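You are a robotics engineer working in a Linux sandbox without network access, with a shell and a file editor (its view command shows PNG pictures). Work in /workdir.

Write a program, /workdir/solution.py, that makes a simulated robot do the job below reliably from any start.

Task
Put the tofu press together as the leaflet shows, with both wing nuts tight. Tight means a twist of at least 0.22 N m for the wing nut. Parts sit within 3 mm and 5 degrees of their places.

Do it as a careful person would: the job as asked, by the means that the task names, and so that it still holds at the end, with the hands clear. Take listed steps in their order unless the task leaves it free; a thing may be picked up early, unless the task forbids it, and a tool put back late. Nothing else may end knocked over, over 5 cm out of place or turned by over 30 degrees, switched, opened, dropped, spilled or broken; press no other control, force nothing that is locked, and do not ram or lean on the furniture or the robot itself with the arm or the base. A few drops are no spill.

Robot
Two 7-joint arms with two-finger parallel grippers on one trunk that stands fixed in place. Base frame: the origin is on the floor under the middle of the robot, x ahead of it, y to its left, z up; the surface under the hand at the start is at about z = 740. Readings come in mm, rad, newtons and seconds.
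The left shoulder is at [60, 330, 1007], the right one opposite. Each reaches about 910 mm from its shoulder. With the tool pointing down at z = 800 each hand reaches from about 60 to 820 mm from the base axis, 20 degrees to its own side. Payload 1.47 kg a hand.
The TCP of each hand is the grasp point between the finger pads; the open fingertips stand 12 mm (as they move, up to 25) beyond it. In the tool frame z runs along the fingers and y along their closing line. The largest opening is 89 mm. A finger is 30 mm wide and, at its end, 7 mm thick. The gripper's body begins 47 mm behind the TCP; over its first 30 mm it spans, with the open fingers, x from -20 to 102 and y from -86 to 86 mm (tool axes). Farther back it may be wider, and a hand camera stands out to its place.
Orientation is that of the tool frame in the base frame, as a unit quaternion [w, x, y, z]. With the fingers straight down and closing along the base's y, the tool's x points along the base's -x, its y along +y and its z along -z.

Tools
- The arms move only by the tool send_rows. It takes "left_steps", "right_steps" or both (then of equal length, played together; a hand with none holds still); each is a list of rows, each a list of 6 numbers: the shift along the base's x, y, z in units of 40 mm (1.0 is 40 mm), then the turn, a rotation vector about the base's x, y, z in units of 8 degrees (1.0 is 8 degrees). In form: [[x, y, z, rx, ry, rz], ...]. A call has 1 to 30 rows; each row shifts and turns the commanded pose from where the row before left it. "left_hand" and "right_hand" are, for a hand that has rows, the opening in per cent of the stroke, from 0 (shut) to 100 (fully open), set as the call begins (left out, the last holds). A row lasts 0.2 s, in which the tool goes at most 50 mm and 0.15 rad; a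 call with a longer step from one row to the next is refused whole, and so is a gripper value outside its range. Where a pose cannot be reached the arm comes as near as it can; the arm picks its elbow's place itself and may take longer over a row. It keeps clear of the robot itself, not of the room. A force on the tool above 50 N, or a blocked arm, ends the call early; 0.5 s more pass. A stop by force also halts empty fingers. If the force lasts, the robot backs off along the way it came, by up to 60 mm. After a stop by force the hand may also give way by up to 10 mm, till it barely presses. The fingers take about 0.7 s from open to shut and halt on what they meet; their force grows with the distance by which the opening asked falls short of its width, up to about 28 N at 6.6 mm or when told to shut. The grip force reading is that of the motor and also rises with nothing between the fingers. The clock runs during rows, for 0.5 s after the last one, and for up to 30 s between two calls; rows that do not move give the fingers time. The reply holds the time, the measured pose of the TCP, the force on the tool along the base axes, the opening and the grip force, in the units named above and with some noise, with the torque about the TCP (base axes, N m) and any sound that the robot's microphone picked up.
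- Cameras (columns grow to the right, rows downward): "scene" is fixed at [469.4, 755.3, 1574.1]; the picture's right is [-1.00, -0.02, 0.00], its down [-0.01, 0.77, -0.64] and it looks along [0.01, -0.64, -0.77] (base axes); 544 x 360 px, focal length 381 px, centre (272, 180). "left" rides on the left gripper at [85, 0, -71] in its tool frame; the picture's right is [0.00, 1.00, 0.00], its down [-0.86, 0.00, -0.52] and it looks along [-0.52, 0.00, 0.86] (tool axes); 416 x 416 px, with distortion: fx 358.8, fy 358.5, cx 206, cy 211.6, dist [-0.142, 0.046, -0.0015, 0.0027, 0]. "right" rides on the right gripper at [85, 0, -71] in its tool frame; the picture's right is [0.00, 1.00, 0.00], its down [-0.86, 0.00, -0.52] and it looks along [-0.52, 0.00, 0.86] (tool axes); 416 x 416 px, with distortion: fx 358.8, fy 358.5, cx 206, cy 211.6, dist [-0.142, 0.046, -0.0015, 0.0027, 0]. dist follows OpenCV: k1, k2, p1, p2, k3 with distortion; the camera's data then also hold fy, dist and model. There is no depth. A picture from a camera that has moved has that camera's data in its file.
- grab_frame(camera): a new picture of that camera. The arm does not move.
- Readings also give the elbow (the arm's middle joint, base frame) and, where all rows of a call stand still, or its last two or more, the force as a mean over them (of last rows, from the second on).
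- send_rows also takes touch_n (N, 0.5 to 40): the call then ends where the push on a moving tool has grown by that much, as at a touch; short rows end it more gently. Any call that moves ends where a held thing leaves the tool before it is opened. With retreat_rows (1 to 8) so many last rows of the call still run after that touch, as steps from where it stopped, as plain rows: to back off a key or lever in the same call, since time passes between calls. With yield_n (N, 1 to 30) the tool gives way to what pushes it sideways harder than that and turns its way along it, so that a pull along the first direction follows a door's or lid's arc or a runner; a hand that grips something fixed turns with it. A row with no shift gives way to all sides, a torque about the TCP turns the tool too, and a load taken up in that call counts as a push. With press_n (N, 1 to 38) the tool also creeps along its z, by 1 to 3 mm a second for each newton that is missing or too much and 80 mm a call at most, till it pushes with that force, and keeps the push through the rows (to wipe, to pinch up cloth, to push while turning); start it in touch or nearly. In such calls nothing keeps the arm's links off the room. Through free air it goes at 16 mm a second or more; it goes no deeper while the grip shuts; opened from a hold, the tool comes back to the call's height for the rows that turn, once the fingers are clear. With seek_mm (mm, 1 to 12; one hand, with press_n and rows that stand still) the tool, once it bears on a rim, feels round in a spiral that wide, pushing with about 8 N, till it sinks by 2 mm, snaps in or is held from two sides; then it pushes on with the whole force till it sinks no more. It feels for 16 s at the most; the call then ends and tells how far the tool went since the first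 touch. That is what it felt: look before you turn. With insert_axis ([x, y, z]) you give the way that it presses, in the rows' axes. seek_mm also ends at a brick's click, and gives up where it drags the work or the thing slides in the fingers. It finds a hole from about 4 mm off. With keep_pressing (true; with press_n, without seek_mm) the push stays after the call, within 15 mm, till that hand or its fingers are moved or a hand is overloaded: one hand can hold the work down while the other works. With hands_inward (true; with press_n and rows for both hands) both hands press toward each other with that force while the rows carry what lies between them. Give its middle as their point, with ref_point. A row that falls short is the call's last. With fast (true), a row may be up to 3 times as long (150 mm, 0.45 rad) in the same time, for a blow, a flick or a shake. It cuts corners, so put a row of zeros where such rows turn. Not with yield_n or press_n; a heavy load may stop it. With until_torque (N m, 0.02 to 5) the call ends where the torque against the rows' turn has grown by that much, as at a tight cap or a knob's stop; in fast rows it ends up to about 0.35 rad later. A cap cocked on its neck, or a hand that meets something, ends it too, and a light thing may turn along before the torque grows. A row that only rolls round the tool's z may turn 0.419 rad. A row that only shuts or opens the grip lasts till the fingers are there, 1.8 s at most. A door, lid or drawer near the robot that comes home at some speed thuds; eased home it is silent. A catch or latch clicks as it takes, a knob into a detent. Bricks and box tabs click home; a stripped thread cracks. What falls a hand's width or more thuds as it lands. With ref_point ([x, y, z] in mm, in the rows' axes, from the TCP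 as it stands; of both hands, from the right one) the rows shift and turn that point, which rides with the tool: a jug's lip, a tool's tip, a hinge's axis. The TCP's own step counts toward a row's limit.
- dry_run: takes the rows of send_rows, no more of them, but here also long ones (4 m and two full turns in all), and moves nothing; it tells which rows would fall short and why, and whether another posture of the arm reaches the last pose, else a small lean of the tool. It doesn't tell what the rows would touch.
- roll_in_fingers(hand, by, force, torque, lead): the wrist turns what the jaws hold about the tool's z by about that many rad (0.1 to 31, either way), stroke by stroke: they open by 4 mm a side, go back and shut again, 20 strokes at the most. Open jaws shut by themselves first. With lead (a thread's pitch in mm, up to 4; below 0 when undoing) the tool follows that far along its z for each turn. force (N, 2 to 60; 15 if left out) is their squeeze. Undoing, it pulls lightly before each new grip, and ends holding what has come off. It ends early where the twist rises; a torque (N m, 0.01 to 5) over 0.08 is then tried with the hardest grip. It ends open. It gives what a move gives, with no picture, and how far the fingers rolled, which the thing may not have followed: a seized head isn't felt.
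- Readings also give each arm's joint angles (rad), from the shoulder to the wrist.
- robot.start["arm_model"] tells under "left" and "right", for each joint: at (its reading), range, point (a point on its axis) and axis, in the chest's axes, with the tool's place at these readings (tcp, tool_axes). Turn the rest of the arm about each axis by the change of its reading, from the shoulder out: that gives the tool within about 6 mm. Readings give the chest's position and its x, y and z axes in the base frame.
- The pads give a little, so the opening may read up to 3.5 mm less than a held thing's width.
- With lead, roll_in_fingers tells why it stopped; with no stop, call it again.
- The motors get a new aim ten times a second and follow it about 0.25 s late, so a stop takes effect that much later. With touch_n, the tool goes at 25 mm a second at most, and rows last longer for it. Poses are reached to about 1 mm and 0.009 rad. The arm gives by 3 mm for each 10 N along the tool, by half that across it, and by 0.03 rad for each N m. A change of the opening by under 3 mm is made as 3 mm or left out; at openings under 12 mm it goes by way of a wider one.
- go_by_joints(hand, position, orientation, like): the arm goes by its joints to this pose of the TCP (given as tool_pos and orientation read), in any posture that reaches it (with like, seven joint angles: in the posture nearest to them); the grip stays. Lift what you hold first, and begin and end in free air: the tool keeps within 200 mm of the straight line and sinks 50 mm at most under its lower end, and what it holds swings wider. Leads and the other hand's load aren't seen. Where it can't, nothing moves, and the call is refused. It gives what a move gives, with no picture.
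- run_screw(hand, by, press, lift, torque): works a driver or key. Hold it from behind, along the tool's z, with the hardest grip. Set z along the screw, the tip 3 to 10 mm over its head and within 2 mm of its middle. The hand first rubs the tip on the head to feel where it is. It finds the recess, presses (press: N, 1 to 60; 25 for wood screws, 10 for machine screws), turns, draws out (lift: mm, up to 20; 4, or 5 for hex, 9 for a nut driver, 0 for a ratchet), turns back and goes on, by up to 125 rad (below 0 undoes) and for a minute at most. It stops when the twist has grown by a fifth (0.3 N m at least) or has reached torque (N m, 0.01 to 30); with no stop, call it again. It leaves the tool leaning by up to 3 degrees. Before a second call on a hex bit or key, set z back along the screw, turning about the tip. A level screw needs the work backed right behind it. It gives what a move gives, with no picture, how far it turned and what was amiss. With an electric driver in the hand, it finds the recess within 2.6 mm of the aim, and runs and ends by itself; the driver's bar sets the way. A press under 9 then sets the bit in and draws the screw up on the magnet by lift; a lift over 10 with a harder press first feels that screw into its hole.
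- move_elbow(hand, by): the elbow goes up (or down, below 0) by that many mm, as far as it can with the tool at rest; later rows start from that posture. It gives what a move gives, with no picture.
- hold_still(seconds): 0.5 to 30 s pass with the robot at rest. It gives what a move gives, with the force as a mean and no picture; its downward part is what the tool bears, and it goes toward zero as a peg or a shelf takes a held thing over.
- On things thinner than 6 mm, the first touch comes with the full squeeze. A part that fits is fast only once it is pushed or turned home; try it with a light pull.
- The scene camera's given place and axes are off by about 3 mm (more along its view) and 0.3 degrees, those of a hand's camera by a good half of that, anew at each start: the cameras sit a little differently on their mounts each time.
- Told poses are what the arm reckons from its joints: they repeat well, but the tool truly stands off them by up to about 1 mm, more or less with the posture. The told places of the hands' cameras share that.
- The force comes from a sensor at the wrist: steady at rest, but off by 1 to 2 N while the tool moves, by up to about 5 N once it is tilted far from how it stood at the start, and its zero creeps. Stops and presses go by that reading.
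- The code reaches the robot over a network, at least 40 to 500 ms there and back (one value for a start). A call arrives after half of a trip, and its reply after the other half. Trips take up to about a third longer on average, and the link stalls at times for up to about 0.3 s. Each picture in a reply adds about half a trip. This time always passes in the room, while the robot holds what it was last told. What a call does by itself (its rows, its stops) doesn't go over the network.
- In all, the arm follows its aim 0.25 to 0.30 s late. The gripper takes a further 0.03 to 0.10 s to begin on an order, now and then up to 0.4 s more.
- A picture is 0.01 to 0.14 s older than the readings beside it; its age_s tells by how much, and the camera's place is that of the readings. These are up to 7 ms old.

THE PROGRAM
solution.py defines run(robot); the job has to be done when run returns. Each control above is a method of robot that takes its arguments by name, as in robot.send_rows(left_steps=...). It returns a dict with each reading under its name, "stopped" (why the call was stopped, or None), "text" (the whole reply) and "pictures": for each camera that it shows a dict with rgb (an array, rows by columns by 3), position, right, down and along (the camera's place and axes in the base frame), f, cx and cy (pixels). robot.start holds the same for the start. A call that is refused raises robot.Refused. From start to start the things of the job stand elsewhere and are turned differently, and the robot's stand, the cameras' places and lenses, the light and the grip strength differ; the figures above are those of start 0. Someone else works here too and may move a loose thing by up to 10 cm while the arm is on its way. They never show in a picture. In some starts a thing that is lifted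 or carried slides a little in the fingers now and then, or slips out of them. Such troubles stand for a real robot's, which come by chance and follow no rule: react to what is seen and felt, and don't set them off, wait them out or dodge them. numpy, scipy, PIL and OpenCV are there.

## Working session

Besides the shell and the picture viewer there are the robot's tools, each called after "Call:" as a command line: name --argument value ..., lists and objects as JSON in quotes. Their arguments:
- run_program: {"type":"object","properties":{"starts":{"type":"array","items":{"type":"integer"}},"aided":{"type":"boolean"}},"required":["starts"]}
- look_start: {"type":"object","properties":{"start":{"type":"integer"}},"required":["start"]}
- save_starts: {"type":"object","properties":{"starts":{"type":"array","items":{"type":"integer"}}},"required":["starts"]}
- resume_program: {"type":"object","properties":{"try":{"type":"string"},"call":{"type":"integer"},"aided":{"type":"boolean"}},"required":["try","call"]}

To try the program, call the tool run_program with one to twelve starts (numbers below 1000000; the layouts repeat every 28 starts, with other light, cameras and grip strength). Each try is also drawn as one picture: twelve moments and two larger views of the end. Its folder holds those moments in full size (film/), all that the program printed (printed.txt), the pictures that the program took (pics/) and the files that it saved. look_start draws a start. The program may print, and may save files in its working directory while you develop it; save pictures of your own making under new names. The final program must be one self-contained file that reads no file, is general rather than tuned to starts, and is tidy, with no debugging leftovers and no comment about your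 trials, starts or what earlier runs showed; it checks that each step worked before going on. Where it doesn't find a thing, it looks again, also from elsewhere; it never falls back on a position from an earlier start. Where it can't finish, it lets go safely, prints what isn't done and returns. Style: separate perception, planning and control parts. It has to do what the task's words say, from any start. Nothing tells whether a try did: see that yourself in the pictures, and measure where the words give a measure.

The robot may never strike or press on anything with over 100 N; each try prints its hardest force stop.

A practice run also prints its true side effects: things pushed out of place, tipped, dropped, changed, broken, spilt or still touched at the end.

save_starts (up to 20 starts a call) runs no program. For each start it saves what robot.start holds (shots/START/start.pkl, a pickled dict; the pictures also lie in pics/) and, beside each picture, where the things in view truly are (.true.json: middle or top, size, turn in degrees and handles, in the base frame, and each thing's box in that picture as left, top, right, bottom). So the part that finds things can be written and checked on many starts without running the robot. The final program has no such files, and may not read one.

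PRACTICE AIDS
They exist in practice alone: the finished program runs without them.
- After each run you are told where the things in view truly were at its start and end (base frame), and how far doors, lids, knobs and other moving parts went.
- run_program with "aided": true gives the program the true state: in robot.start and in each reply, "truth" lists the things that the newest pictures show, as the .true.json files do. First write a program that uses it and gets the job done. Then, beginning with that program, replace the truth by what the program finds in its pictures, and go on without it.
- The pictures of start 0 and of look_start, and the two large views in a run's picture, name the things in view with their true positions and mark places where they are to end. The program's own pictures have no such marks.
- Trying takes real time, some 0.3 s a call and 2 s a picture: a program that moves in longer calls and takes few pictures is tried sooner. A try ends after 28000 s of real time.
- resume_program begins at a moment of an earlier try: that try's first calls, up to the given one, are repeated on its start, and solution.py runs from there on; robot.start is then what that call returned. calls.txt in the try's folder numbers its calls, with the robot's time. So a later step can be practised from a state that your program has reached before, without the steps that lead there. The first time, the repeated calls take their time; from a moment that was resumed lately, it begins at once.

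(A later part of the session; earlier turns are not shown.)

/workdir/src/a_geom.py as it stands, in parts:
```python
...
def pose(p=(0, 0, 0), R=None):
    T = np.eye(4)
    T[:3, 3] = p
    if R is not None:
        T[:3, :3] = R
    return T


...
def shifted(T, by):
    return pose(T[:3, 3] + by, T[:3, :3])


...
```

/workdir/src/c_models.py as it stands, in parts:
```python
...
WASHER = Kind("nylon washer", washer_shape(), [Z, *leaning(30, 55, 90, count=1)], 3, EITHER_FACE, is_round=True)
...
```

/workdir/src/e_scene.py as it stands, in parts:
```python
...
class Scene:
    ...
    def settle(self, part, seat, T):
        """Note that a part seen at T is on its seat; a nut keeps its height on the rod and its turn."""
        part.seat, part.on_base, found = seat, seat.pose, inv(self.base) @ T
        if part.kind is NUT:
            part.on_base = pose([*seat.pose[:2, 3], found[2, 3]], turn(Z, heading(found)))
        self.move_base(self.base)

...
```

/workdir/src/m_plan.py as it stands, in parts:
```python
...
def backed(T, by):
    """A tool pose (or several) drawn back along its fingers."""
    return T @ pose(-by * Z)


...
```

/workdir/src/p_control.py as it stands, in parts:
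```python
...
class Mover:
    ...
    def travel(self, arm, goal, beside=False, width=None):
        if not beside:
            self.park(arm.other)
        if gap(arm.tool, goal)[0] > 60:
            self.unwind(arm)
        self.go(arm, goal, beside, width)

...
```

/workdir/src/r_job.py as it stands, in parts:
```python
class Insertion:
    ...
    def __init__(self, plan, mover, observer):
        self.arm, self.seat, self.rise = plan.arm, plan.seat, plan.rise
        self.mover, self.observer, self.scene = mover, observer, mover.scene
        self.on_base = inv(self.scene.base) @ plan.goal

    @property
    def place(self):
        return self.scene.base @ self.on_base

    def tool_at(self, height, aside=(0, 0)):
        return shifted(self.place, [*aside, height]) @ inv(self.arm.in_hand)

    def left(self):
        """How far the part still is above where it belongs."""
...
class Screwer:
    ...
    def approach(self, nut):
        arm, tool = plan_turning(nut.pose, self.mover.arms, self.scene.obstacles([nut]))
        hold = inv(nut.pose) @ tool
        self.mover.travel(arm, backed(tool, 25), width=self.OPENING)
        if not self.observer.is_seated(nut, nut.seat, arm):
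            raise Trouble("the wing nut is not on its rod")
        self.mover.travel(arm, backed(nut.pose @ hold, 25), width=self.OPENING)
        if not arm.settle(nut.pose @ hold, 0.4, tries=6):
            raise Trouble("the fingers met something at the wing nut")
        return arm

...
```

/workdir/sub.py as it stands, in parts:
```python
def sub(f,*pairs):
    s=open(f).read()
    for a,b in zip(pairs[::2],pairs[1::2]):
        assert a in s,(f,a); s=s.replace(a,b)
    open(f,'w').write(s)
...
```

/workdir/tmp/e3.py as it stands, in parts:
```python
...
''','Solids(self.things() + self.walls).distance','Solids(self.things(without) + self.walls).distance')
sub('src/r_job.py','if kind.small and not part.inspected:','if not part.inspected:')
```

```bash
cd /workdir && cat src/q_observe.py src/e_scene.py && sed -n 266,322p src/d_vision.py
```

```text
class Observer:
    """Takes the cameras where they are needed to keep the scene up to date."""

    SEARCH_ORDER = [BAR, PLATE, LONG_WALL, LID, SHORT_WALL, WASHER, NUT]

    def __init__(self, mover):
        self.mover, self.scene, self.press_in_doubt = mover, mover.scene, False

    def views_of(self, target, distance, count, arms=None, probes=None):
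        views = []
        for _ in range(count):
            views.append(self.mover.view(target, distance, arms, views, probes))
        return views

    def table_frame(self):
        """A frame on the mat under the base: y along the base and to the left, x away from the robot."""
        along = self.scene.base[:3, 0] * np.sign(self.scene.base[1, 0])
        return pose(self.scene.base[:3, 3] - BASE_THICKNESS * Z, np.array([np.cross(along, Z), along, Z]).T)

    def find_base(self, views):
        """Search for the base, bare or with parts on it, in more and more views."""
        scene, area = self.scene, ((250, -400), (850, 450))
        for spot in ((520, 50), (520, -150), (520, 250), (660, 50), (420, 50)):
            views.append(self.mover.view(np.r_[spot, scene.table_z + 20], 450, earlier=views[2:]))
            search = Search(BASE, views, scene.things([BASE, *scene.seated()]), scene.ground(with_press=False),
                            covered_by={part.kind.shape.colour for part in scene.seated()} - {"dark"})
            if scene.seated():
                guesses = search.guesses(search.spots(*area), 8)
                if read_press(scene, views, starts=[BASE.nearest(search.climb(T), scene.base) for T in guesses]):
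                    return
                continue
            fits = search.run(*area)
            trace('base', *[(f.pose[:3, 3], f.quality, f.purity, f.count) for f in fits[:1]])  #DEV
            if fits and fits[0].quality > 0.3:
                found = fits[0].pose if scene.base is None else BASE.nearest(fits[0].pose, scene.base)
                return scene.move_base(level_pose(found, found[2, 3]))
        raise Trouble("the base is nowhere to be seen")

    def survey(self):
        """Find the base, the mat, the leaflet and the parts, and calibrate both cameras on the way."""
        scene, mover = self.scene, self.mover
        if RESUMED: return True  #DEV
        self.find_base([View(arm.lens, mover.link.robot.start["pictures"][arm.side], arm.tool, arm.width)
                        for arm in mover.arms])
        frame = self.table_frame()
        scene.unexplored = [(Shape().box([-260, -600, 0], [260, 600, 96]).box([220, -600, 0], [600, 600, 256]), frame)]
        zones, middle, own = [], [], []
        for arm in mover.arms[::-1]:
            end = apply(frame, 300 * np.sign(arm.home[1, 3]) * Y)
            middle += self.views_of(frame[:3, 3], 335, 3, [arm])
            scene.base = calibrate(scene, middle[-3:]).pose
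            zones.append((self.views_of(end, 400, 3, [arm]), end, 260))
            own.append(middle[-3:] + zones[-1][0])
        scene.table_z, views = scene.base[2, 3] - BASE_TOP, own[0] + own[1]
        read_mat(scene, views)
        read_leaflet(scene, views)
        read_parts(scene, zones + [(middle, frame[:3, 3], 260)], self.SEARCH_ORDER)
        bases = [calibrate(scene, some).pose for some in own]
        trace('bases', bases[0][:3, 3], bases[1][:3, 3], [a.lens.error * RD for a in mover.arms])  #DEV
        scene.base = nudged(bases[0], offset(*bases) / 2)
        scene.table_z = scene.base[2, 3] - BASE_TOP
        scene.mat[2, 3] = scene.table_z + MAT_THICKNESS
        for part in scene.parts:
            fit = refit(scene, part, showing(views, part) or views)
            part.pose, part.inspected = fit.pose, fit.quality > 0.65 and not part.kind.small
        for kind in self.SEARCH_ORDER:
            while scene.missing(kind) and not kind.small:
                self.hunt(kind)
        read_racks(scene)
        scene.unexplored = []
        return True

    def review(self, near, distance=330, wanted=None, guess=None):
        """Look round a place: forget the loose parts that are gone, find new ones, and try harder for a wanted kind."""
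        scene = self.scene
        near = np.r_[near[:2], scene.table_z + MAT_THICKNESS]
        views = self.views_of(near, distance, 3)
        for part in [p for p in scene.parts if not (p.seat or p.held) and len(showing(views, p)) > 1]:
            fit = refit(scene, part, showing(views, part))
            trace('   review', part.kind.name, part.pose[:3, 3].round(), 'q %.2f p %.2f n %d' % (fit.quality, fit.purity, fit.count))  #DEV
            if believable(part.kind, fit) and fit.count > 120:
                part.pose = fit.pose
            elif fit.count > 80 and fit.quality < 0.4 and not believable(part.kind, fit):
                scene.parts.remove(part)
        before, zones = scene.missing(wanted), [(views, near, 0.6 * distance)]
        if guess:
            fit = refit(scene, guess, views)
            trace('   guess', guess.kind.name, fit.pose[:3, 3].round(), 'q %.2f p %.2f n %d' % (fit.quality, fit.purity, fit.count))  #DEV
            if believable(wanted, fit) and fit.quality > 0.65 and scene.has_room(wanted, fit.pose):
                scene.parts.append(Part(wanted, fit.pose))
        read_parts(scene, zones, self.SEARCH_ORDER)
        if scene.missing(wanted) == before:
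            read_parts(scene, zones, [wanted], askew=True)
        sketch('review', views, [(p.kind.shape, p.pose) for p in scene.parts if not p.held])  #DEV
        return scene.missing(wanted) < before

    def hunt(self, kind):
        """Look all over the table until a loose part of this kind turns up."""
        frame = self.table_frame()
        for distance in (380, 290):
            for spot in itertools.product((-110, 110), (0, -200, 200, -400, 400)):
                if self.review(apply(frame, [*spot, 0]), distance, kind):
                    return
        raise Impasse(f"no {kind.name} is to be seen")

    def relocate(self, part, *spots):
        """Find a part anew that was let go or lost: round these spots or where it last was, a large one anywhere."""
        known = list(self.scene.parts)
        self.scene.parts.remove(part)
        seen = any(self.review(spot, wanted=part.kind, guess=part) for spot in (*spots, part.pose[:3, 3]))
        if not (seen or part.kind.small):
            self.hunt(part.kind)
        for found in set(self.scene.loose(part.kind)) - set(known):
            if gap(found.pose, part.pose)[0] < 10:
                found.failed = part.failed
            for seat in self.scene.free_seats(part.kind):
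                if sits_well(self.scene, part.kind, seat, found.pose):
                    self.scene.settle(found, seat, found.pose)

    def inspect(self, part):
        """Make out from close by how a part lies."""
        scene, kind, at = self.scene, part.kind, part.pose[:3, 3]
        distance, reach = (190, 15) if kind.small else (240 + 0.7 * kind.radius, 0.9 * kind.radius)
        views = self.views_of(at, distance, 3, probes=apply(part.pose, kind.corners[::5 if kind.small else 1]))
        found = Search(kind, views, scene.things([part]), scene.ground()).run(at[:2] - reach, at[:2] + reach, 8)
        starts = [fit.pose for fit in found if kind.small or scene.has_room(kind, fit.pose, [part])]
        fits = [refit(scene, part, views, start) for start in [part.pose] + starts[:3]]
        best = max(fits, key=lambda fit: fit.quality + 0.03 * (fit is fits[0] and not kind.small))
        trace('   inspect', kind.name, best.pose[:3, 3], [(round(angle(f.pose[:3, 2], Z)), f.quality, f.purity) for f in fits])  #DEV
        sketch('inspect', views, [(kind.shape, best.pose)])  #DEV
        if not believable(kind, best):
            self.relocate(part)
            raise Trouble(f"the {kind.name} is not where it was")
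        part.pose, part.inspected = best.pose, True

    def confirm(self, part, arm):
        """See the part once more from where the hand sets out to take it."""
        view = arm.look()
        fit = refit(self.scene, part, [view], reaches=(10, 6, 4, 2.5, 1.5))
        distance, spin = gap(part.pose, fit.pose)
        trace('   confirm', offset(part.pose, fit.pose) * RD, 'q %.2f p %.2f n %d' % (fit.quality, fit.purity, fit.count))  #DEV
        sketch('confirm', [view], [(part.kind.shape, fit.pose)])  #DEV
        if fit.quality < (0.3 if fit.purity > 0.1 else 0.6):
            self.relocate(part)
            raise Trouble(f"the {part.kind.name} is not where it was")
        part.pose = fit.pose
        if distance > 5 or spin > 8:
            part.inspected = False
            raise Trouble(f"the {part.kind.name} lies otherwise than it did")

    def check_grasp(self, arm, views):
        """Make out how a part sits in the fingers; gives how far it has slid, and where the base shows beside it."""
        kind, before = arm.held.kind, arm.tool @ arm.in_hand
        held, base = read_grasp(self.scene, views, kind, before)
        sketch('align', views, [(kind.shape, held.pose), (BASE.shape, base.pose)] + [(p.kind.shape, base.pose @ p.on_base) for p in self.scene.seated()])  #DEV
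        arm.check_hold()
        if held.quality < 0.22:
            raise Trouble(f"the {kind.name} is not held as it should be")
        arm.in_hand = inv(arm.tool) @ held.pose
        return np.linalg.norm(apply(held.pose - before, kind.corners), axis=1).max(), base.pose

    def confirm_held(self, giver, taker):
        """See a part that one hand holds out from where the other sets out to take it."""
        part, views = giver.held, taker.look_both()
        fit = Fit(part.kind.shape, giver.tool @ giver.in_hand, doubt(2.5, 1.5))
        adjust([fit], views, [], (10, 6, 4, 2.5, 1.5), anchored(views))
        trace('   held out', offset(fit.guess, fit.pose) * RD, 'q %.2f n %d' % (fit.quality, fit.count))  #DEV
        sketch('pass', views, [(part.kind.shape, fit.pose)])  #DEV
        if fit.quality < 0.3:
            raise Trouble(f"the {part.kind.name} is not held as it should be")
        part.pose = fit.pose

    def align(self, arm):
        """See where the press is and how a part sits in the fingers; gives how far the part has slid."""
        views = arm.look_both()
        self.press_in_doubt = not read_press(self.scene, views, [(arm.held.kind.shape, arm.tool @ arm.in_hand)])
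        if self.press_in_doubt:
            raise Trouble("the press is not where it was")
        slid, base = self.check_grasp(arm, views)
        self.scene.move_base(base)
        return slid

    def find_press(self):
        """See the press from two sides, and search for it if it has gone."""
        views = self.views_of(self.scene.base[:3, 3], 330, 2)
        if not read_press(self.scene, views):
            self.find_base(views)
            read_press(self.scene, self.views_of(self.scene.base[:3, 3], 330, 2))
        self.press_in_doubt = False

    def is_seated(self, part, seat, arm):
        """Whether a part shows on its seat, from where the arms are or from other sides; else it is found anew."""
        scene, views = self.scene, arm.look_both()
        for count in range(max(len(views), 2 - part.kind.small), len(views) + 3):
            while len(views) < count:
                views.append(self.mover.view(part.pose[:3, 3], 240, [arm], views))
            read_press(scene, views, apart=part)
            fit = read_seated(scene, part, views)
            trace('   seated? q', fit.quality, fit.count, offset(seat.pose, inv(scene.base) @ part.kind.nearest(fit.pose, scene.base @ seat.pose)) * RD)  #DEV
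            sketch('seated', views, [(part.kind.shape, fit.pose), (BASE.shape, scene.base)] + [(p.kind.shape, p.pose) for p in self.scene.seated() if p is not part])  #DEV
            if fit.quality > 0.3 and sits_well(scene, part.kind, seat, fit.pose):
                scene.settle(part, seat, fit.pose)
                return True
        part.seat, part.pose = None, fit.pose
        self.relocate(part)
        return False

    def misplaced(self):
        """The parts that a last look round the press shows off their seats."""
        scene = self.scene
        views = self.views_of(raised(scene.base, 60)[:3, 3], 300, 4)
        read_press(scene, views)
        fits = {part: read_seated(scene, part, views) for part in scene.seated()}
        for p, f in fits.items(): trace('   end', p.kind.name, f.quality, f.count, offset(p.seat.pose, inv(scene.base) @ p.kind.nearest(f.pose, scene.base @ p.seat.pose)) * RD)  #DEV
        return [part for part, fit in fits.items()
                if fit.count > 100 and (fit.quality < 0.15 or not sits_well(scene, part.kind, part.seat, fit.pose))]
class Part:
    """One part of the kit: loose at a pose, or on its seat at a pose relative to the base."""

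    def __init__(self, kind, T):
        self.kind, self.pose = kind, T
        self.seat = self.on_base = None
        self.held = self.inspected = self.run_down = False
        self.failed = []

    def blame(self, arm, grip):
        """What it costs to take this part much as in an attempt that failed."""
        return sum(15 * (np.linalg.norm(offset(hold, grip.hold) * [1, 1, 1, 30, 30, 30]) < 12) + 2 * (side is arm)
                   for side, hold in self.failed)


class Scene:
    """What is known of the table and of everything on it."""

    def __init__(self):
        self.table_z, self.base, self.mat = TABLE_Z, None, None
        self.parts, self.racks, self.walls = [], [], []
        self.unexplored = [(Shape().box([150, -900, 0], [1200, 900, 165]).box([680, -900, 0], [1200, 900, 270]),
                            pose([0, 0, TABLE_Z]))]

    def loose(self, kind):
        return [p for p in self.parts if p.kind is kind and not p.seat]

    def missing(self, kind):
        return sum(seat.kind is kind for seat in SEATS) - sum(part.kind is kind for part in self.parts)

    def seated(self, kind=None):
        return [p for p in self.parts if p.seat and kind in (None, p.kind)]

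    def free_seats(self, kind):
        return [seat for seat in SEATS if seat.kind is kind and all(p.seat is not seat for p in self.parts)]

    def settle(self, part, seat, T):
        """Note that a part seen at T is on its seat; a nut keeps its height on the rod and its turn."""
        part.seat, part.on_base, found = seat, seat.pose, inv(self.base) @ T
        if part.kind is NUT:
            part.on_base = pose([*seat.pose[:2, 3], found[2, 3]], turn(Z, heading(found)))
        self.move_base(self.base)

    def move_base(self, T):
        self.base = T
        for part in self.seated():
            part.pose = T @ part.on_base

    def things(self, without=()):
        """The placed shapes of the kit and its racks."""
        base = [(BASE.shape, self.base)] if self.base is not None and BASE not in without else []
        return base + self.racks + [(p.kind.shape, p.pose) for p in self.parts if not (p.held or p in without)]

    def has_room(self, kind, T, without=()):
        """Whether a part at T would keep out of the known things."""
        return (Solids(self.things(without) + self.walls).distance(apply(T, 0.8 * kind.skin)) < 0).mean() < 0.1

    def floor(self):
        return [(TABLE, pose([0, 0, self.table_z]))] + ([(MAT, self.mat)] if self.mat is not None else [])

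    def obstacles(self, without=(), more=()):
        return Solids(self.things(without) + self.floor() + self.walls + self.unexplored + list(more))

    def ground(self, with_press=True):
        """A function that gives the height of what a loose part could lie on."""
        if self.mat is None:
            return lambda spots: np.full(spots.shape[:-1], self.table_z + MAT_THICKNESS)
        heights = np.full((1300, 1800), self.table_z, np.float32)
        press = [(Shape().box([-150, -70, -1], [150, 70, 0]), self.base)]
        press += [(p.kind.shape, p.pose) for p in self.seated()]
        boxes = [c for shape, T in [(MAT, self.mat)] + press * with_press for c in apply(T, shape.corners())]
        for corners in sorted(boxes, key=lambda c: c[:, 2].max()):
            hull = cv2.convexHull((8 * (corners[:, 1::-1] + [900, 0])).astype(np.int32))
            cv2.fillConvexPoly(heights, hull, float(np.sort(corners[:, 2])[4:].mean()), cv2.LINE_8, 3)

        def height(spots):
            cell = np.clip(spots + [0.5, 900.5], 0, [1299, 1799]).astype(int)
            return heights[cell[..., 0], cell[..., 1]]

        return height


    mask = np.zeros(patch.shape, np.uint8)
    for box in ((spots - low).clip(-4000, 4000) * 8).astype(np.int32):
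        cv2.fillConvexPoly(mask, cv2.convexHull(box), 1, cv2.LINE_8, 3)
    return float(patch[mask > 0].sum()) * (np.linalg.norm(corners.mean((0, 1)) - view.eye) / view.lens.f) ** 2


def best_apart(positions, rotations, scores, spacing, degrees, count):
    """Indices of the best scores, leaving out those that lie much as a better one does."""
    left, chosen = np.argsort(-scores), []
    while len(left) and len(chosen) < count:
        chosen.append(left[0])
        alike = np.einsum("nij,ij->n", rotations[left], rotations[left[0]]) > 1 + 2 * np.cos(np.radians(degrees))
        left = left[~(alike & (np.linalg.norm(positions[left] - positions[left[0]], axis=1) < spacing))]
    return np.array(chosen, int)


def leaders(positions, scores, each):
    """Indices of the best scores, with at most so many from each 50 mm square."""
    cells = (positions[:, :2] // 50) @ [1, 1000]
    order = np.lexsort((-scores, cells))
    order = order[np.arange(len(order)) - np.searchsorted(cells[order], cells[order]) < each]
    return order[np.argsort(-scores[order])]


class Search:
    """Looks in several views for parts of one kind that lie on the ground beside the known things."""

    def __init__(self, kind, views, known, ground, askew=False, covered_by=()):
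        self.kind, self.views, self.ground, self.known, self.askew = kind, views, ground, known, askew
        self.layers = [v.evidence(kind.shape.colour, known) * (1 - sum(v.share(c) / 255 for c in covered_by))
                       for v in views]
        if kind.shape.colour == "white":
            for view, layer in zip(views, self.layers):
                labels = ndimage.label(ndimage.binary_opening(layer > 0, iterations=2))[0]
                largest = 12 * (kind.radius * view.lens.f / (view.eye[2] - TABLE_Z - 20)) ** 2
                layer[(np.bincount(labels.ravel()) > largest)[labels] & (labels > 0)] = 0
        self.boxes, self.attitudes = kind.shape.corners(), kind.attitudes(askew)
        self.feet = kind.corners[np.unique((kind.corners @ self.attitudes[:, 2].T).argsort(0)[:4])]

    def rest_height(self, spots, R):
        feet = self.feet @ R.T
        return (self.ground(spots[..., None, :] + feet[:, :2]) - feet[:, 2]).max(-1)

    def cover(self, T, layers=None):
        placed = apply(T, self.boxes)
        return sum(covered(layer, v, placed) for v, layer in zip(self.views, layers or self.layers))

    def spots(self, low, high):
        """Places between low and high where the views show something of the part's colour."""
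        axes = [np.arange(a, b + 1, self.kind.step) for a, b in zip(low, high)]
        spots = np.stack(np.meshgrid(*axes), -1).reshape(-1, 2)
        grown = [cv2.dilate(layer, np.ones((7, 7), np.uint8)) for layer in self.layers]
        lifts = np.unique(np.round(-(self.feet @ self.attitudes[:, 2].T).min(0) / 8) * 8)
        heat = np.max([sum(v.at(g, np.c_[spots, self.ground(spots) + lift]) for v, g in zip(self.views, grown))
                       for lift in lifts], 0)
        return spots[np.argsort(-heat)[:min(500000 // len(self.attitudes), (heat > 0.5).sum())]]
```

```bash
cd /workdir && cat src/p_control.py; cat devhooks.py; cat sub.py; cat t_survey.py; cat tmp/s7.py tmp/s8.py
```

```text
# ======================================================================================
# Control: the two arms.
# ======================================================================================
ROW_UNITS = np.r_[[40.0] * 3, [np.radians(8)] * 3]
STILL = np.zeros(6)


class Link:
    """The robot and its latest readings."""

    def __init__(self, robot):
        self.robot, self.readings = robot, dict(robot.start)

    def call(self, control, **arguments):
        try:
            reply = getattr(self.robot, control)(**arguments)
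        except self.robot.Refused as refusal:
            raise Trouble(f"{control} was refused: {refusal}")
        record(self, control, arguments, reply)  #DEV
        if "left_tool_pos" in reply:
            self.readings = reply
        return reply


class Arm:
    """One arm with its gripper and camera."""

    def __init__(self, link, side):
        self.link, self.side = link, side
        self.kinematics = Kinematics(link.robot.start, side)
        self.lens = Lens(link.robot.start["pictures"][side], self.tool)
        outward = np.sign(self.kinematics.shoulder[1])
        self.home = pose([440, 490 * outward, 1015], yawed(180 + 30 * outward))
        self.other = self.held = self.in_hand = self.held_width = None

    def read(self, name):
        return self.link.readings[f"{self.side}_{name}"]

    @property
    def tool(self):
        w, x, y, z = self.read("orientation")
        return pose(self.read("tool_pos"), Rotation.from_quat([x, y, z, w]).as_matrix())

    @property
    def joints(self):
        return np.array(self.read("joint angles"), float)

    @property
    def width(self):
        return float(self.read("gripper_width"))

    @property
    def winding(self):
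        return np.degrees(self.kinematics.sense * self.joints[6])

    @property
    def parked(self):
        return gap(self.tool, self.home)[0] < 20

    def shape(self):
        """The hand and what it holds, in the tool frame."""
        shape = hand_shape(self.width)
        return shape.add(self.held.kind.shape, self.in_hand) if self.held else shape

    def send(self, steps, width=None, **options):
        """Play steps (mm and rad) as rows; gives the reason why they were stopped, if they were."""
        rows = [(step / ROW_UNITS).tolist() for step in steps]
        if width is not None:
            options[f"{self.side}_hand"] = float(np.clip(100 * width / STROKE, 0, 100))
        for first in range(0, len(rows), 30):
            stopped = self.link.call("send_rows", **{f"{self.side}_steps": rows[first:first + 30]}, **options)["stopped"]
            if stopped:
                return stopped
        return None

    def steps_through(self, waypoints):
        steps, at, q = [], self.tool, self.joints
        for waypoint in waypoints:
            poses = [at] + self.kinematics.path(q, at, waypoint)
            steps += [offset(a, b) for a, b in zip(poses, poses[1:])] + [STILL]
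            at, q = waypoint, self.kinematics.solve([waypoint])[0][0] if len(waypoints) > 1 else q
        return steps

    def move(self, *waypoints, width=None):
        """Go through free air along straight lines, coming down the last bit by feel, and check the arrival."""
        goal, steps = waypoints[-1], self.steps_through(waypoints)
        to_go = np.cumsum([np.linalg.norm(step[:3]) for step in steps[::-1]])[::-1]
        free = np.sum(to_go[1:] > 25) if steps[-2][2] < -1 and goal[2, 3] < 930 else len(steps)
        stopped = self.send(steps[:free], width) or self.send(steps[free:], width, touch_n=10)
        distance, spin = gap(self.tool, goal)
        self.check_hold()
        if stopped or distance > 8 or spin > 4:
            raise Trouble(f"the {self.side} hand was stopped {distance:.0f} mm and {spin:.0f} degrees from its aim")

    def creep(self, step, force, stride=5.0):
        """Make a small step slowly, or stop where the push has grown by this force; tells whether it has."""
        rows = int(max(np.linalg.norm(step[:3]) / stride, np.linalg.norm(step[3:]) / 0.04)) + 1
        return bool(self.send([step / rows] * rows + [STILL], touch_n=force))

    def settle(self, goal, within=0.8, points=np.zeros((1, 3)), tries=4):
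        """Creep up on a near pose until these points of the tool frame are in place; tells whether the way was free."""
        for attempt in range(tries):
            miss = (apply(goal, points) - apply(self.tool, points)) * [1, 1, 0.4]
            if np.linalg.norm(miss, axis=1).max() < within and gap(self.tool, goal)[1] < 0.7:
                break
            if self.creep(offset(self.tool, goal) * (0.6 if attempt else 1), 6):
                return False
        return True

    def roll(self, degrees, per_row, **options):
        """Turn about the vertical, clockwise from above; gives how far it went and whether it was stopped."""
        rows, before = int(abs(degrees) / per_row) + 1, self.winding
        stopped = self.send([np.r_[0, 0, 0, -np.radians(degrees / rows) * Z]] * rows + [STILL], **options)
        return (self.winding - before if stopped else degrees), bool(stopped)

    def natural(self):
        """The posture with the elbow up for the tool's pose, and whether the arm has strayed far from it."""
        q = self.kinematics.solve([self.tool])[0][0]
        elbows = self.kinematics.forward(np.array([q, self.joints]))[1][:, 3]
        return q, abs(self.joints[2]) > 1.4 or np.linalg.norm(elbows[0] - elbows[1]) > 120

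    def raise_elbow(self):
        with contextlib.suppress(Trouble):
            self.link.call("move_elbow", hand=self.side, by=200)

    def straighten(self):
        """Bring the arm back to its natural posture if it can, the tool staying where it is."""
        self.raise_elbow()
        with contextlib.suppress(Trouble):
            self.link.call("go_by_joints", hand=self.side, position=self.read("tool_pos"),
                           orientation=self.read("orientation"), like=self.natural()[0].tolist())

    def wrench(self):
        return np.array(self.read("ft_force")), np.array(self.read("ft_torque"))

    def twist(self):
        return self.read("ft_torque")[2]

    def feel(self, shift, force, stride=3.0):
        return self.creep(np.r_[shift, 0, 0, 0], force, stride)

    def probe(self, shift, force, step=0.7):
        """Go by tiny steps until the push against them, read at rest, has grown by this force; tells whether it has."""
        way = unit(shift)
        self.send([STILL] * 2)
        zero = way @ self.read("ft_force")
        for _ in range(round(np.linalg.norm(shift) / step)):
            self.send([np.r_[step * way, 0, 0, 0], STILL, STILL])
            if zero - way @ self.read("ft_force") > force:
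                return True
        return False

    def holds(self):
        """Whether the opening still is that of the grip that was taken."""
        return self.held is not None and abs(self.width - self.held_width) < 3.5

    def check_hold(self):
        if self.held and not self.holds():
            raise Trouble(f"the {self.held.kind.name} has slipped out")

    def grip(self, width):
        self.send([STILL] * 3, width)

    def look(self):
        picture = self.link.call("grab_frame", camera=self.side)["pictures"][self.side]
        return View(self.lens, picture, self.tool, self.width, [(hand_shape(self.other.width), self.other.tool)])

    def look_both(self):
        """This arm's view and, if the other one stands by, that one's too."""
        return [self.look()] + ([] if self.other.parked else [self.other.look()])


class Mover:
    """Takes one arm at a time about the scene, the other one keeping out of its way."""

    def __init__(self, robot, scene):
        self.link, self.scene = Link(robot), scene
        self.arms = [Arm(self.link, side) for side in ("left", "right")]
        for arm, other in (self.arms, self.arms[::-1]):
            arm.other, foot = other, pose(arm.kinematics.shoulder)
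            scene.walls.append((Shape().box([-90, -90, -300], [80, 90, 0]), foot))

    def obstacles(self, arm, without=(), beside=False):
        """What the arm must keep clear of, with the other hand parked or, beside it, where it is."""
        other = arm.other
        hand = Shape().add(other.shape(), grow=15), other.tool if beside else other.home
        return self.scene.obstacles(without, [hand] + [other.kinematics.forearm(other.joints)] * beside)

    def obstacles_without(self, part):
        """For each arm, and under None for both, what is in the way of taking a part."""
        return {None: self.scene.obstacles([part]), **{arm: self.obstacles(arm, [part]) for arm in self.arms}}

    def park(self, arm):
        if not arm.parked:
            self.go(arm, arm.home, True)
        if abs(arm.joints[2]) > 0.9 or arm.natural()[1]:
            arm.straighten()

    def unwind(self, arm):
        """Bring an arm that has strayed back to its natural posture: by its elbow, else at home."""
        if arm.natural()[1]:
            trace('   strayed', arm.side, arm.joints, arm.natural()[0])  #DEV
            arm.raise_elbow()
        if abs(arm.joints[2]) > 1.4 if arm.held else arm.natural()[1]:
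            trace('   still strayed', arm.side, arm.joints)  #DEV
            self.park(arm)

    def travel(self, arm, goal, beside=False, width=None):
        if not beside:
            self.park(arm.other)
        if gap(arm.tool, goal)[0] > 60:
            self.unwind(arm)
        self.go(arm, goal, beside, width)

    def go(self, arm, goal, beside, width=None):
        shape = arm.shape() if width is None else arm.shape().add(finger_shape(width))
        arm.move(*route(arm, goal, self.obstacles(arm, beside=beside), shape), width=width)

    def draw_in(self, arm):
        """Bring a part that was lifted near the border well over the mat, as far as the way is free."""
        mat, obstacles = self.scene.mat, self.obstacles(arm, beside=True)
        at, inner = apply(inv(mat), (arm.tool @ arm.in_hand)[:3, 3])[:2], np.subtract(MAT_HALF, 90)
        inward = mat[:3, :2] @ (np.clip(at, -inner, inner) - at)
        tools = np.array([shifted(arm.tool, share * inward) for share in np.linspace(0.1, 1, 10)])
        free = (obstacles.clearance(arm.shape(), tools) > 5) & np.isfinite(strain(arm.kinematics, tools, obstacles))
        count = np.argmin(np.r_[free, False])
        if 0.1 * count * np.linalg.norm(inward) > 15:
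            arm.move(tools[count - 1])

    def reach_any(self, options, beside=False):
        """Take an open hand to the cheapest of some (cost, arm, pose) that it gets to; gives its arm, if any."""
        for _, arm, tool in sorted(options, key=lambda option: option[0]):
            try:
                self.travel(arm, tool, beside, STROKE)
                return arm
            except Trouble as trouble:
                print(f"Trying another viewpoint: {trouble}.")
        return None

    def view(self, target, distance, arms=None, earlier=(), probes=None):
        """Take a picture of the target, from another side than the earlier views."""
        eyes = [view.eye for view in earlier]
        arm = self.reach_any([(cost + 4 * arm.parked, arm, tool) for arm in arms or self.arms
                              for cost, tool in viewpoints(arm, target, distance, self.obstacles(arm), eyes, probes)[:3]])
        if arm:
            return arm.look()
        if distance > 420:
            raise Trouble("no viewpoint can be reached")
        nearer = target + 25 * unit((np.array([400, 0, 0]) - target) * [1, 1, 0])
        return self.view(nearer, distance + 35, arms, earlier, probes)

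    def stand_by(self, arm, way):
        """Post an arm to watch what the other one holds, out of the way of these poses of that one's tool."""
        options = side_viewpoints(arm, arm.other, way, self.scene)[:5]
        if not self.reach_any([(cost, arm, tool) for cost, tool in options], True):
            self.park(arm)




import pickle, time, os
np.set_printoptions(precision=2, suppress=True, linewidth=200)
RD = np.r_[1, 1, 1, [180 / np.pi] * 3]
_S = dict(n=0, t=0.0, k=0, last=None)
RESUMED = None
LIMIT = 2900
def _fmt(x):
    if isinstance(x, (float, np.floating)): return ('%.2f' if abs(x) < 1 else '%.1f') % x
    if isinstance(x, np.ndarray): return '[' + ' '.join('%.1f' % v for v in x.ravel()) + ']'
    if isinstance(x, (list, tuple)): return '(' + ' '.join(map(_fmt, x)) + ')'
    return str(x)
def trace(*a):
    with open('trace.txt', 'a') as f:
        print('%d' % _S['n'], *map(_fmt, a), file=f)
_KINDS = {k.name: k for k in (BASE, PLATE, LONG_WALL, SHORT_WALL, LID, BAR, WASHER, NUT)}
def checkpoint(job):
    sc = job.scene
    if sc.mat is None: return
    box = lambda L: [(s.frames, s.halves, T) for s, T in L]
    st = dict(n=_S['n'], start=_S['start'], table_z=sc.table_z, base=sc.base, mat=sc.mat, racks=box(sc.racks), walls=box(sc.walls),
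              parts=[(p.kind.name, p.pose, SEATS.index(p.seat) if p.seat else None, p.on_base, p.inspected) for p in sc.parts],
              lens=[(a.lens.error, a.lens.mat_colour) for a in job.mover.arms])
    with open('states.pkl', 'ab') as f: pickle.dump(st, f)
def load_state(job, st):
    def shapes(L):
        out = []
        for fr, h, T in L:
            s = Shape(); s.frames, s.halves = fr, h; out.append((s, T))
        return out
    sc = job.scene; sc.table_z, sc.base, sc.mat, sc.racks, sc.walls, sc.unexplored = st['table_z'], st['base'], st['mat'], shapes(st['racks']), shapes(st['walls']), []
    for k, T, i, ob, ins in st['parts']:
        p = Part(_KINDS[k], T); p.seat, p.on_base, p.inspected = None if i is None else SEATS[i], ob, ins; sc.parts.append(p)
    for a, (e, c) in zip(job.mover.arms, st['lens']): a.lens.error, a.lens.mat_colour = e, c
def inject(handler, arm): pass
def restore(job):
    s = dict(job.mover.link.robot.start); s.pop('truth', None)
    s['pictures'] = {k: dict(s['pictures'][k], rgb=np.zeros((416, 416, 0), np.uint8)) for k in ('left', 'right')}
    _S['start'] = s
    if RESUMED:
        load_state(job, RESUMED); job.mover.link.readings = dict(job.mover.link.robot.now); _S['n'] = RESUMED['n']
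def record(link, control, arguments, reply):
    _S['n'] += 1; _S['t'] = reply.get('time', _S['t'])
    if _S['t'] > LIMIT: raise KeyboardInterrupt('dev time limit')
    if reply.get('stopped') and 'as much as was asked' not in reply['stopped']:
        trace('   STOP', reply['stopped'][:200])
    for line in reply.get('text', '').split('\n'):
        if 'sound' in line or 'heard' in line or 'microphone' in line:
            trace('   SOUND', line[:200])
    if control != 'grab_frame':
        with open('log.pkl', 'ab') as f:
            pickle.dump((_S['n'], control, arguments, {k: v for k, v in reply.items() if k not in ('pictures',)}), f)
    else:
        side = arguments['camera']; p = dict(reply['pictures'][side]); p['rgb'] = cv2.imencode('.png', p['rgb'])[1]
        with open('pictures.pkl', 'ab') as f:
            pickle.dump((_S['n'], side, p, {k: v for k, v in link.readings.items() if k not in ('pictures', 'text', 'arm_model', 'truth')}, reply.get('truth')), f)
def sketch(tag, views, placed):
    ims = []
    for v in views:
        im = cv2.resize(v.image[..., ::-1].astype(np.uint8), None, fx=2, fy=2, interpolation=cv2.INTER_CUBIC)
        for i, (sh, T) in enumerate(placed):
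            m = EdgeMatch(sh, T, v, Solids(placed[:i] + placed[i + 1:]), 1.5)
            for u, s in zip(v.project(apply(T, m.local)), m.support):
                cv2.circle(im, tuple(((u + .5) * 2 - .5).round().astype(int)), 1, ((0, 255, 0) if i else (255, 255, 0)) if s > .5 else (0, 0, 255), -1)
        ims.append(im)
    cv2.imwrite('k%04d_%s.jpg' % (_S['n'], tag), np.hstack(ims), [1, 80])
    with open('fits.pkl', 'ab') as f:
        names = {id(k.shape): k.name for k in (BASE, PLATE, LONG_WALL, SHORT_WALL, LID, BAR, WASHER, NUT)}
        pickle.dump((_S['n'], tag, [v.lens.error for v in views], [(names[id(s)], T) for s, T in placed]), f)
_call = Link.call
_T = dict(last=time.time(), own=0.0, cpu=time.process_time())
def _timed(self, control, **arguments):
    t0 = time.time(); own, cpu = t0 - _T['last'], time.process_time() - _T['cpu']; sim0 = _S['t']
    try: return _call(self, control, **arguments)
    finally:
        _T['last'], _T['cpu'] = time.time(), time.process_time()
        with open('times.txt', 'a') as f: print(_S['n'], control, '%.2f %.2f %.2f %.2f' % (own, cpu, _T['last'] - t0, _S['t'] - sim0), file=f)
Link.call = _timed
def sub(f,*pairs):
    s=open(f).read()
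    for a,b in zip(pairs[::2],pairs[1::2]):
        assert a in s,(f,a); s=s.replace(a,b)
    open(f,'w').write(s)
def cut(f,start,end,new):
    s=open(f).read(); i=s.index(start); j=s.index(end,i+1) if end else len(s)
    open(f,'w').write(s[:i]+new+s[j:])
from dev import *
import dev
dev.DEBUG=len(sys.argv)>2
for f in sorted(glob.glob(f'runs/00[89]_start{sys.argv[1]}/rec.pkl')):
    t0=time.process_time()
    D=pickle.load(open(f,'rb')); n=int(f.split('start')[1].split('/')[0]); TR=truth(n%28)
    L={}; V=[]
    for r in D['rec']:
        L.setdefault(r['side'],Lens(r['picture'],r['tool'])); V.append(View(L[r['side']],r['picture'],r['tool'],r['width']))
    sc=Scene(); b=np.array([t for t in TR if t['name']=='press base'][0]['centre']); b[2]=776
    sc.base=level_pose(pose(b+[2,-2,0],turn(Z,90.5)),777)
    out=[]
    for vs in (V[1:4],V[7:10]):
        F=calibrate(sc,vs); out.append(F.pose[:3,3]-b); sc.base=F.pose
    sc.table_z=sc.base[2,3]-36
    read_mat(sc,V); read_leaflet(sc,V)
    c=sc.base[:3,3]
    read_parts(sc,[(V[4:7],c-300*Y,260),(V[1:4]+V[7:10],c,260),(V[10:13],c+300*Y,260)],[BAR,PLATE,LONG_WALL,LID,SHORT_WALL,WASHER,NUT])
    for vs in (V[1:7],V[7:13]):
        F=calibrate(sc,vs); out.append(F.pose[:3,3]-b)
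    lf=[t for t in TR if 'leaflet' in t['name']]
    print(n,'base err',*out,'mat',sc.mat[:2,3]-b[:2],round(heading(sc.mat),1),'%.0fs'%(time.process_time()-t0))
    s=''
    for p in sc.parts:
        F=refit(sc,p,[v for v in V if v.at(v.lens.valid,p.pose[:3,3])])
        cen=apply(F.pose,p.kind.skin); 
        t=min((t for t in TR if t['name']==p.kind.name),key=lambda t:np.linalg.norm(t['centre']-F.pose[:3,3]))
        tl=angle(F.pose[:3,2],Z)
        if p.kind in(WASHER,BAR,PLATE): tl=min(tl,180-tl); t=dict(t,tilt=min(t['tilt'],180-t['tilt']))
        s+=' %s %.1f/%.0f/%.2f'%(p.kind.name.split()[p.kind.name.endswith('wall')-1][:3],np.linalg.norm(t['centre']-F.pose[:3,3]),tl-t['tilt'],F.quality)
    print('  ',len(sc.parts),s)
from t_state import *
run='021_start7'
R=Rec(run); sc,m=state(run,30)
ns=[n for n in sorted(R.pics) if n<=29]
print([(n,R.pics[n][1]) for n in ns])
V={n:R.view(n) for n in ns}
for a in m.arms: R.L[a.side].error=a.lens.error
for v in V.values(): v.place()
right=[V[n] for n in ns if R.pics[n][1]=='right']
zone=right[-3:]
sc.racks=[]
known=sc.things()+sc.walls
s=Search(SHORT_WALL,zone,known,sc.ground())
for perch in SHORT_WALL.perches:
    g=sc.ground()
    s=Search(SHORT_WALL,zone,known,lambda sp:g(sp)+perch)
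    for f in s.run(np.array([300,-560]),np.array([760,-60]),10): print(perch,f.pose[:3,3].round(),round(angle(f.pose[:3,2],Z)),'%.2f %.2f %d'%(f.quality,f.purity,f.count))
cv2.imwrite('tmp/m.png',np.hstack([cv2.resize(v.image[...,::-1].astype(np.uint8),None,fx=1.5,fy=1.5) for v in zone]))
cols=dict(mat=(0,160,0),table=(150,150,150),dark=(30,30,140),light=(0,220,255),brass=(255,0,255),white=(255,255,255),black=(60,30,0))
ims=[]
for v in zone:
    im=sum(v.share(k)[...,None]/255*np.array(c) for k,c in cols.items()); ims.append(cv2.resize(im.astype(np.uint8),None,fx=1.4,fy=1.4))
cv2.imwrite('tmp/m.png',np.hstack(ims))
print([v.balance for v in zone])
v=zone[1]
for p in [(185,205),(195,198),(212,122),(215,112),(170,262),(175,252)]:
    c=np.log((v.image[p[1],p[0]]+4)/v.balance); print(p,v.image[p[1],p[0]].round(),(c[0]-c[1]).round(2),(c[1]-c[2]).round(2),c[1].round(2))
from t_state import *
run='024_start117'
R=Rec(run); sc,m=state(run,180)
for n in (183,196,209):
    v=R.view(n); T=R.placed(n)[0][1]
    p=min(sc.loose(SHORT_WALL),key=lambda p:gap(p.pose,T)[0])
    f=refit(sc,p,[v]); print(n,f.quality,f.purity, v.image[200,240], v.image[150,240])
sc,m=state(run,50)
ns=[n for n in sorted(R.pics) if n<=34]
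V={n:R.view(n) for n in ns}
for a in m.arms: R.L[a.side].error=a.lens.error
for v in V.values(): v.place()
right=[V[n] for n in ns if R.pics[n][1]=='right']; left=[V[n] for n in ns if R.pics[n][1]=='left']
c=sc.base[:3,3]; sc.parts=[]; sc.racks=[]
import dev; dev.DEBUG=True
read_parts(sc,[(right[-3:],c-300*Y,260),(left[-3:],c+300*Y,260),(right[-6:-3]+left[-6:-3],c,260)],Observer.SEARCH_ORDER)
print(len(sc.parts),[(p.kind.name,p.pose[:3,3].round()) for p in sc.parts])
cv2.imwrite('tmp/m.png',np.vstack([np.hstack([v.image[...,::-1].astype(np.uint8) for v in z]) for z in (right[-3:],left[-3:])]))
```

```bash
cd /workdir && cp -r src tmp/src_ctx8_before && python - <<'E'
from sub import *
sub('src/r_job.py',
'''        self.mover, self.observer, self.scene = mover, observer, mover.scene

    def approach(self, nut):''',
'''        self.mover, self.observer, self.scene = mover, observer, mover.scene
        self.axes = {}

    def centred(self, nut, arm, tool):
        """A pose at a nut, put on the axis that this arm last turned it about unless the press has moved since."""
        away = (self.axes.get((nut, arm), tool[:3, 3]) - tool[:3, 3]) * [1, 1, 0]
        tool = shifted(tool, away) if np.linalg.norm(away) < 1.2 else tool
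        self.axes[nut, arm] = tool[:3, 3]
        return tool

    def approach(self, nut):''',
'''        self.mover.travel(arm, backed(nut.pose @ hold, 25), width=self.OPENING)
        if not arm.settle(nut.pose @ hold, 0.4, tries=6):''',
'''        tool = self.centred(nut, arm, nut.pose @ hold)
        self.mover.travel(arm, backed(tool, 25), width=self.OPENING)
        if not arm.settle(tool, 0.4, tries=6):''')
sub('src/q_observe.py',
'''        part.pose = fit.pose
        if distance > 5 or spin > 8:''',
'''        part.pose = pose(fit.pose[:3, 3], (part.pose if part.kind is WASHER else fit.pose)[:3, :3])
        if distance > 5 or spin > 8:''')
E
grep -n "def gap" -A8 src/a_geom.py; grep -n "def pose" -A8 src/a_geom.py; cat src/c_models.py | sed -n 1,178p
```

```text
82:def gap(A, B):
83-    """Distance and angle between two poses."""
84-    step = offset(A, B)
85-    return np.linalg.norm(step[:3]), np.degrees(np.linalg.norm(step[3:]))
86-
87-
88-def heading(T):
89-    return np.degrees(np.arctan2(T[1, 0], T[0, 0]))
90-
48:def pose(p=(0, 0, 0), R=None):
49-    T = np.eye(4)
50-    T[:3, 3] = p
51-    if R is not None:
52-        T[:3, :3] = R
53-    return T
54-
55-
56-def inv(T):
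TABLE_Z = 740.0                 # a first guess; the level is measured from the press base
MAT_HALF, MAT_THICKNESS = (420.0, 160.0), 14.0
BASE_THICKNESS, LEAFLET_HEIGHT = 22.0, 320.0
BASE_TOP = MAT_THICKNESS + BASE_THICKNESS
ROD_X, ROD_TOP = 125.0, 117.0   # from the middle of the base's top face
THREAD_PITCH, GROOVE_DEPTH = 1.25, 8.0
STROKE = 89.0
HALF_TURN = [np.eye(3), turn(Z, 180)]
ON_EDGE = pose(R=turn(X, 90))


class Kind:
    """A sort of part: its shape, the turns that leave it alike, and the ways it may lie."""

    def __init__(self, name, shape, ups, step, symmetry=HALF_TURN, is_round=False, perches=(0,)):
        self.name, self.shape, self.ups, self.step = name, shape, unit(ups), step
        self.symmetry, self.is_round, self.perches = symmetry, is_round, perches
        self.corners = shape.corners().reshape(-1, 3)
        self.radius = np.linalg.norm(self.corners, axis=1).max()
        self.small = self.radius < 30
        self.skin = shape.skin(min(9.0, self.radius / 3.5))

    def attitudes(self, askew=False):
        """Rotations that cover the ways in which such a part may lie: by itself or, askew, on other things."""
        count, found = int(np.clip(self.radius * 0.7, 18, 90)) // 2 * 2, []
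        rolled = [turn(axis, a) @ Z for axis in (X, Y)[:1 + (self.radius < 60)] for a in range(0, 181, 18)]
        for up in rolled if askew and not self.small else self.ups:
            alike = any(np.allclose(S @ up, up) for S in self.symmetry[1:])
            yaws = np.arange(count // 2 if alike else count) * 360 / count
            found += [turn(Z, a) @ swing(up, Z) for a in (yaws[:1] if alike and self.is_round else yaws)]
        return np.array(found)

    def nearest(self, T, like):
        """The pose that looks the same as T and is turned most like the other."""
        R = max((T[:3, :3] @ S for S in self.symmetry), key=lambda R: np.trace(R.T @ like[:3, :3]))
        if self.is_round:
            axis = R[:, 2] * np.sign(R[:, 2] @ like[:3, 2] + 1e-9)
            R = swing(like[:3, 2], axis) @ like[:3, :3]
        return pose(T[:3, 3], R)


def leaning(*tilts, count=4):
    """Directions that lean from z by these angles, all round half of the compass."""
    return [turn(Z, 180 * i / count) @ turn(Y, t) @ Z for t in tilts for i in range(count)]


def slab(shape, a, b, low, high):
    return shape.box([-a, -b, low], [a, b, high]).prism(rectangle(a, b), low, high)


def wall_shape(length, height, notches, frame):
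    a, h, floor = length / 2, height / 2, height / 2 - 27.3
    shape = Shape("light").box([-a, -h, -5], [a, floor, 5], frame)
    outline, end = [(-a, -h), (a, -h), (a, h)], a
    for x in notches:
        side = [(6.9, h), (5.55, h - 2.6), (5.55, floor)]
        outline += [(x + u, v) for u, v in side] + [(x - u, v) for u, v in side[::-1]]
        shape.box([x + 6, floor, -5], [end, h, 5], frame)
        end = x - 6
    return shape.box([-a, floor, -5], [end, h, 5], frame).prism(outline + [(-a, h)], -5, 5, frame)


def base_shape():
    shape = Shape("dark", 5).box([-150, -70, -BASE_THICKNESS], [150, 70, 0]).prism(rectangle(149.9, 69.9), -19, 0)
    for k in (-1, 1):
        shape.opening(rectangle(100.7, 5.6, (0, 35 * k)), 0)
        shape.box([k * ROD_X - 3.6, -3.6, 0], [k * ROD_X + 3.6, 3.6, ROD_TOP])
        shape.box([k * ROD_X - 7, -7, 0], [k * ROD_X + 7, 7, 6])
    return shape


def plate_shape():
    shape = slab(Shape("white", 4), 83, 29, -4, 4)
    return shape.bore(3.5, (39, 0), -4, 4).bore(3.5, (-39, 0), -4, 4)


def lid_shape():
    shape = slab(Shape("light", 2.5), 33, 29, -37, -25).box([-17.5, -10, -25], [17.5, 10, 37])
    return shape.prism(rectangle(17.5, 9.8), -25, 36.6, knob=True)


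def bar_shape():
    shape = slab(Shape("dark", 4), 144.9, 14.9, -9, 9)
    return shape.bore(4.75, (ROD_X, 0), -9, 9).bore(4.75, (-ROD_X, 0), -9, 9)


def washer_shape():
    return Shape("white", 2).rod(12.4, -4, 4).prism(circle(12.35, n=32), -3.85, 3.85).bore(4.8, (0, 0), -3.85, 3.85)


def nut_shape():
    shape = Shape("brass", 1.5).rod(7.5, -11, -0.2, n=4).prism(circle(7.6), -11, -0.2).bore(4.6, (0, 0), -11, -0.2)
    wing = [(7, -8.8), (19, -3), (21, 7), (20.3, 9.6), (18, 11), (13.5, 11), (11.5, 9.8), (7, 1)]
    for R in HALF_TURN:
        frame = pose(R=R) @ ON_EDGE
        shape.prism(wing, -1.75, 1.75, frame)
        shape.box([6, -4, -1.75], [19, 1, 1.75], frame).box([12, 0, -1.75], [20, 10.3, 1.75], frame)
    return shape


EITHER_FACE = HALF_TURN + [turn(X, 180), turn(Y, 180)]
BASE = Kind("press base", base_shape(), [Z], 12)
PLATE = Kind("drain plate", plate_shape(), [Z], 7, EITHER_FACE, perches=(7, 0))
LONG_WALL = Kind("long wall", wall_shape(200, 68, (78, 0, -78), ON_EDGE), [Z, Y], 6)
SHORT_WALL = Kind("short wall", wall_shape(114, 52, (35, -35), inv(ON_EDGE)), [Z, Y], 5)
LID = Kind("pressing lid", lid_shape(), [Z, *leaning(19), turn(X, 73) @ Z, turn(Y, 76) @ Z], 7)
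BAR = Kind("press bar", bar_shape(), [Z, Y, turn(X, 25) @ Z, turn(X, 60) @ Z], 7, EITHER_FACE)
WASHER = Kind("nylon washer", washer_shape(), [Z, *leaning(30, 55, 90, count=1)], 3, EITHER_FACE, is_round=True)
NUT = Kind("wing nut", nut_shape(), [Z, -Z, *leaning(30, 150), *leaning(60, 90, 120, count=6)], 3)
MAT = slab(Shape("mat", 12), *MAT_HALF, -MAT_THICKNESS, 0)
TABLE = Shape().box([-1500, -1500, -60], [1500, 1500, 0])


def rack_shape(kind):
    """The blocks or rails that hold a part of this kind at first, in the part's frame."""
    x, y, low, high = {PLATE: (60, 39, -11, -4), LONG_WALL: (70, 14, -34, -23), SHORT_WALL: (49, 14, -26, -15)}[kind]
    shape = Shape()
    for k in (-1, 1):
        for near, far in [(-y, y)] if kind is PLATE else [(5.5, y), (-y, -5.5)]:
            shape.box([k * x - 7, near, low], [k * x + 7, far, high])
    return shape


def fingertip(width):
    """How far the fingertips stand beyond the TCP at this opening."""
    return np.sqrt(55 ** 2 - (width / 2 - 9) ** 2) - 30


def finger_shape(width):
    shape, w, tip = Shape(), width / 2, fingertip(width)
    for k in (-1, 1):
        shape.box([-15.5, k * w, tip - 40], [15.5, k * (w + 7), tip])
        shape.box([-9, k * (w + 7), tip - 45], [9, k * (w + 14), tip - 9])
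        shape.box([-14, k * (0.8 * w + 3), tip - 72], [14, k * (w + 18), tip - 40])
        shape.box([-8, k * (w + 18), tip - 80], [8, k * (w + 34), tip - 47])
        shape.box([-8, k * (w + 34), tip - 88], [8, k * (0.8 * w + 53), tip - 59])
    return shape


def pad_outline(width):
    """The edges of the open fingers that their camera sees against the room."""
    shape, w, tip = Shape("black", 1.5), width / 2, fingertip(width)
    for k in (-1, 1):
        shape.line(np.array([11, k * w, tip - 1]), np.array([-10, k * w, tip - 1]), -k * Y, Z)
        shape.line(np.array([-14.5, k * w, tip - 6]), np.array([-14.5, k * w, tip - 26]), -k * Y, -X)
        for _ in range(4):
            shape.line(np.array([14.3, k * (w + 2.5), tip]), np.array([14.3, k * (w + 5.5), tip]), X, Z)
    return shape


def body_shape():
    shape = Shape().box([-22, -52, -75], [29, 52, -45]).box([-33, -52, -125], [36, 52, -75])
    shape.box([-39, -48, -185], [39, 48, -125]).box([-50, -50, -290], [50, 50, -185])
    shape.box([-57, -18, -119], [-33, 18, -81])
    return shape.box([74, -15, -98], [113, 15, -64]).box([36, -6, -126], [74, 6, -92])


def hand_shape(width):
    """The whole hand, its body with a margin."""
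    return finger_shape(width).add(body_shape(), grow=2.0)


class Seat:
    """Where a part belongs on the base, how far above that it meets its guides, and how far above it is safely in."""

    def __init__(self, kind, at, entry, inside, yaw=0):
        self.kind, self.pose, self.entry, self.inside = kind, pose(at, turn(Z, yaw)), entry, inside


SEATS = [Seat(PLATE, (0, 0, 4), 6.5, 2.2),
         *[Seat(LONG_WALL, (0, y, 26), 16, 2.2) for y in (35, -35)],
         *[Seat(SHORT_WALL, (x, 0, 34), 24.7, 3, 90) for x in (78, 0, -78)],
         *[Seat(LID, (x, 0, 45), 52, 4) for x in (39, -39)],
         Seat(BAR, (0, 0, 91), 35, 4),
         *[Seat(WASHER, (x, 0, 104), 17, 11) for x in (ROD_X, -ROD_X)],
         *[Seat(NUT, (x, 0, 119), 9, 8.3) for x in (ROD_X, -ROD_X)]]
```

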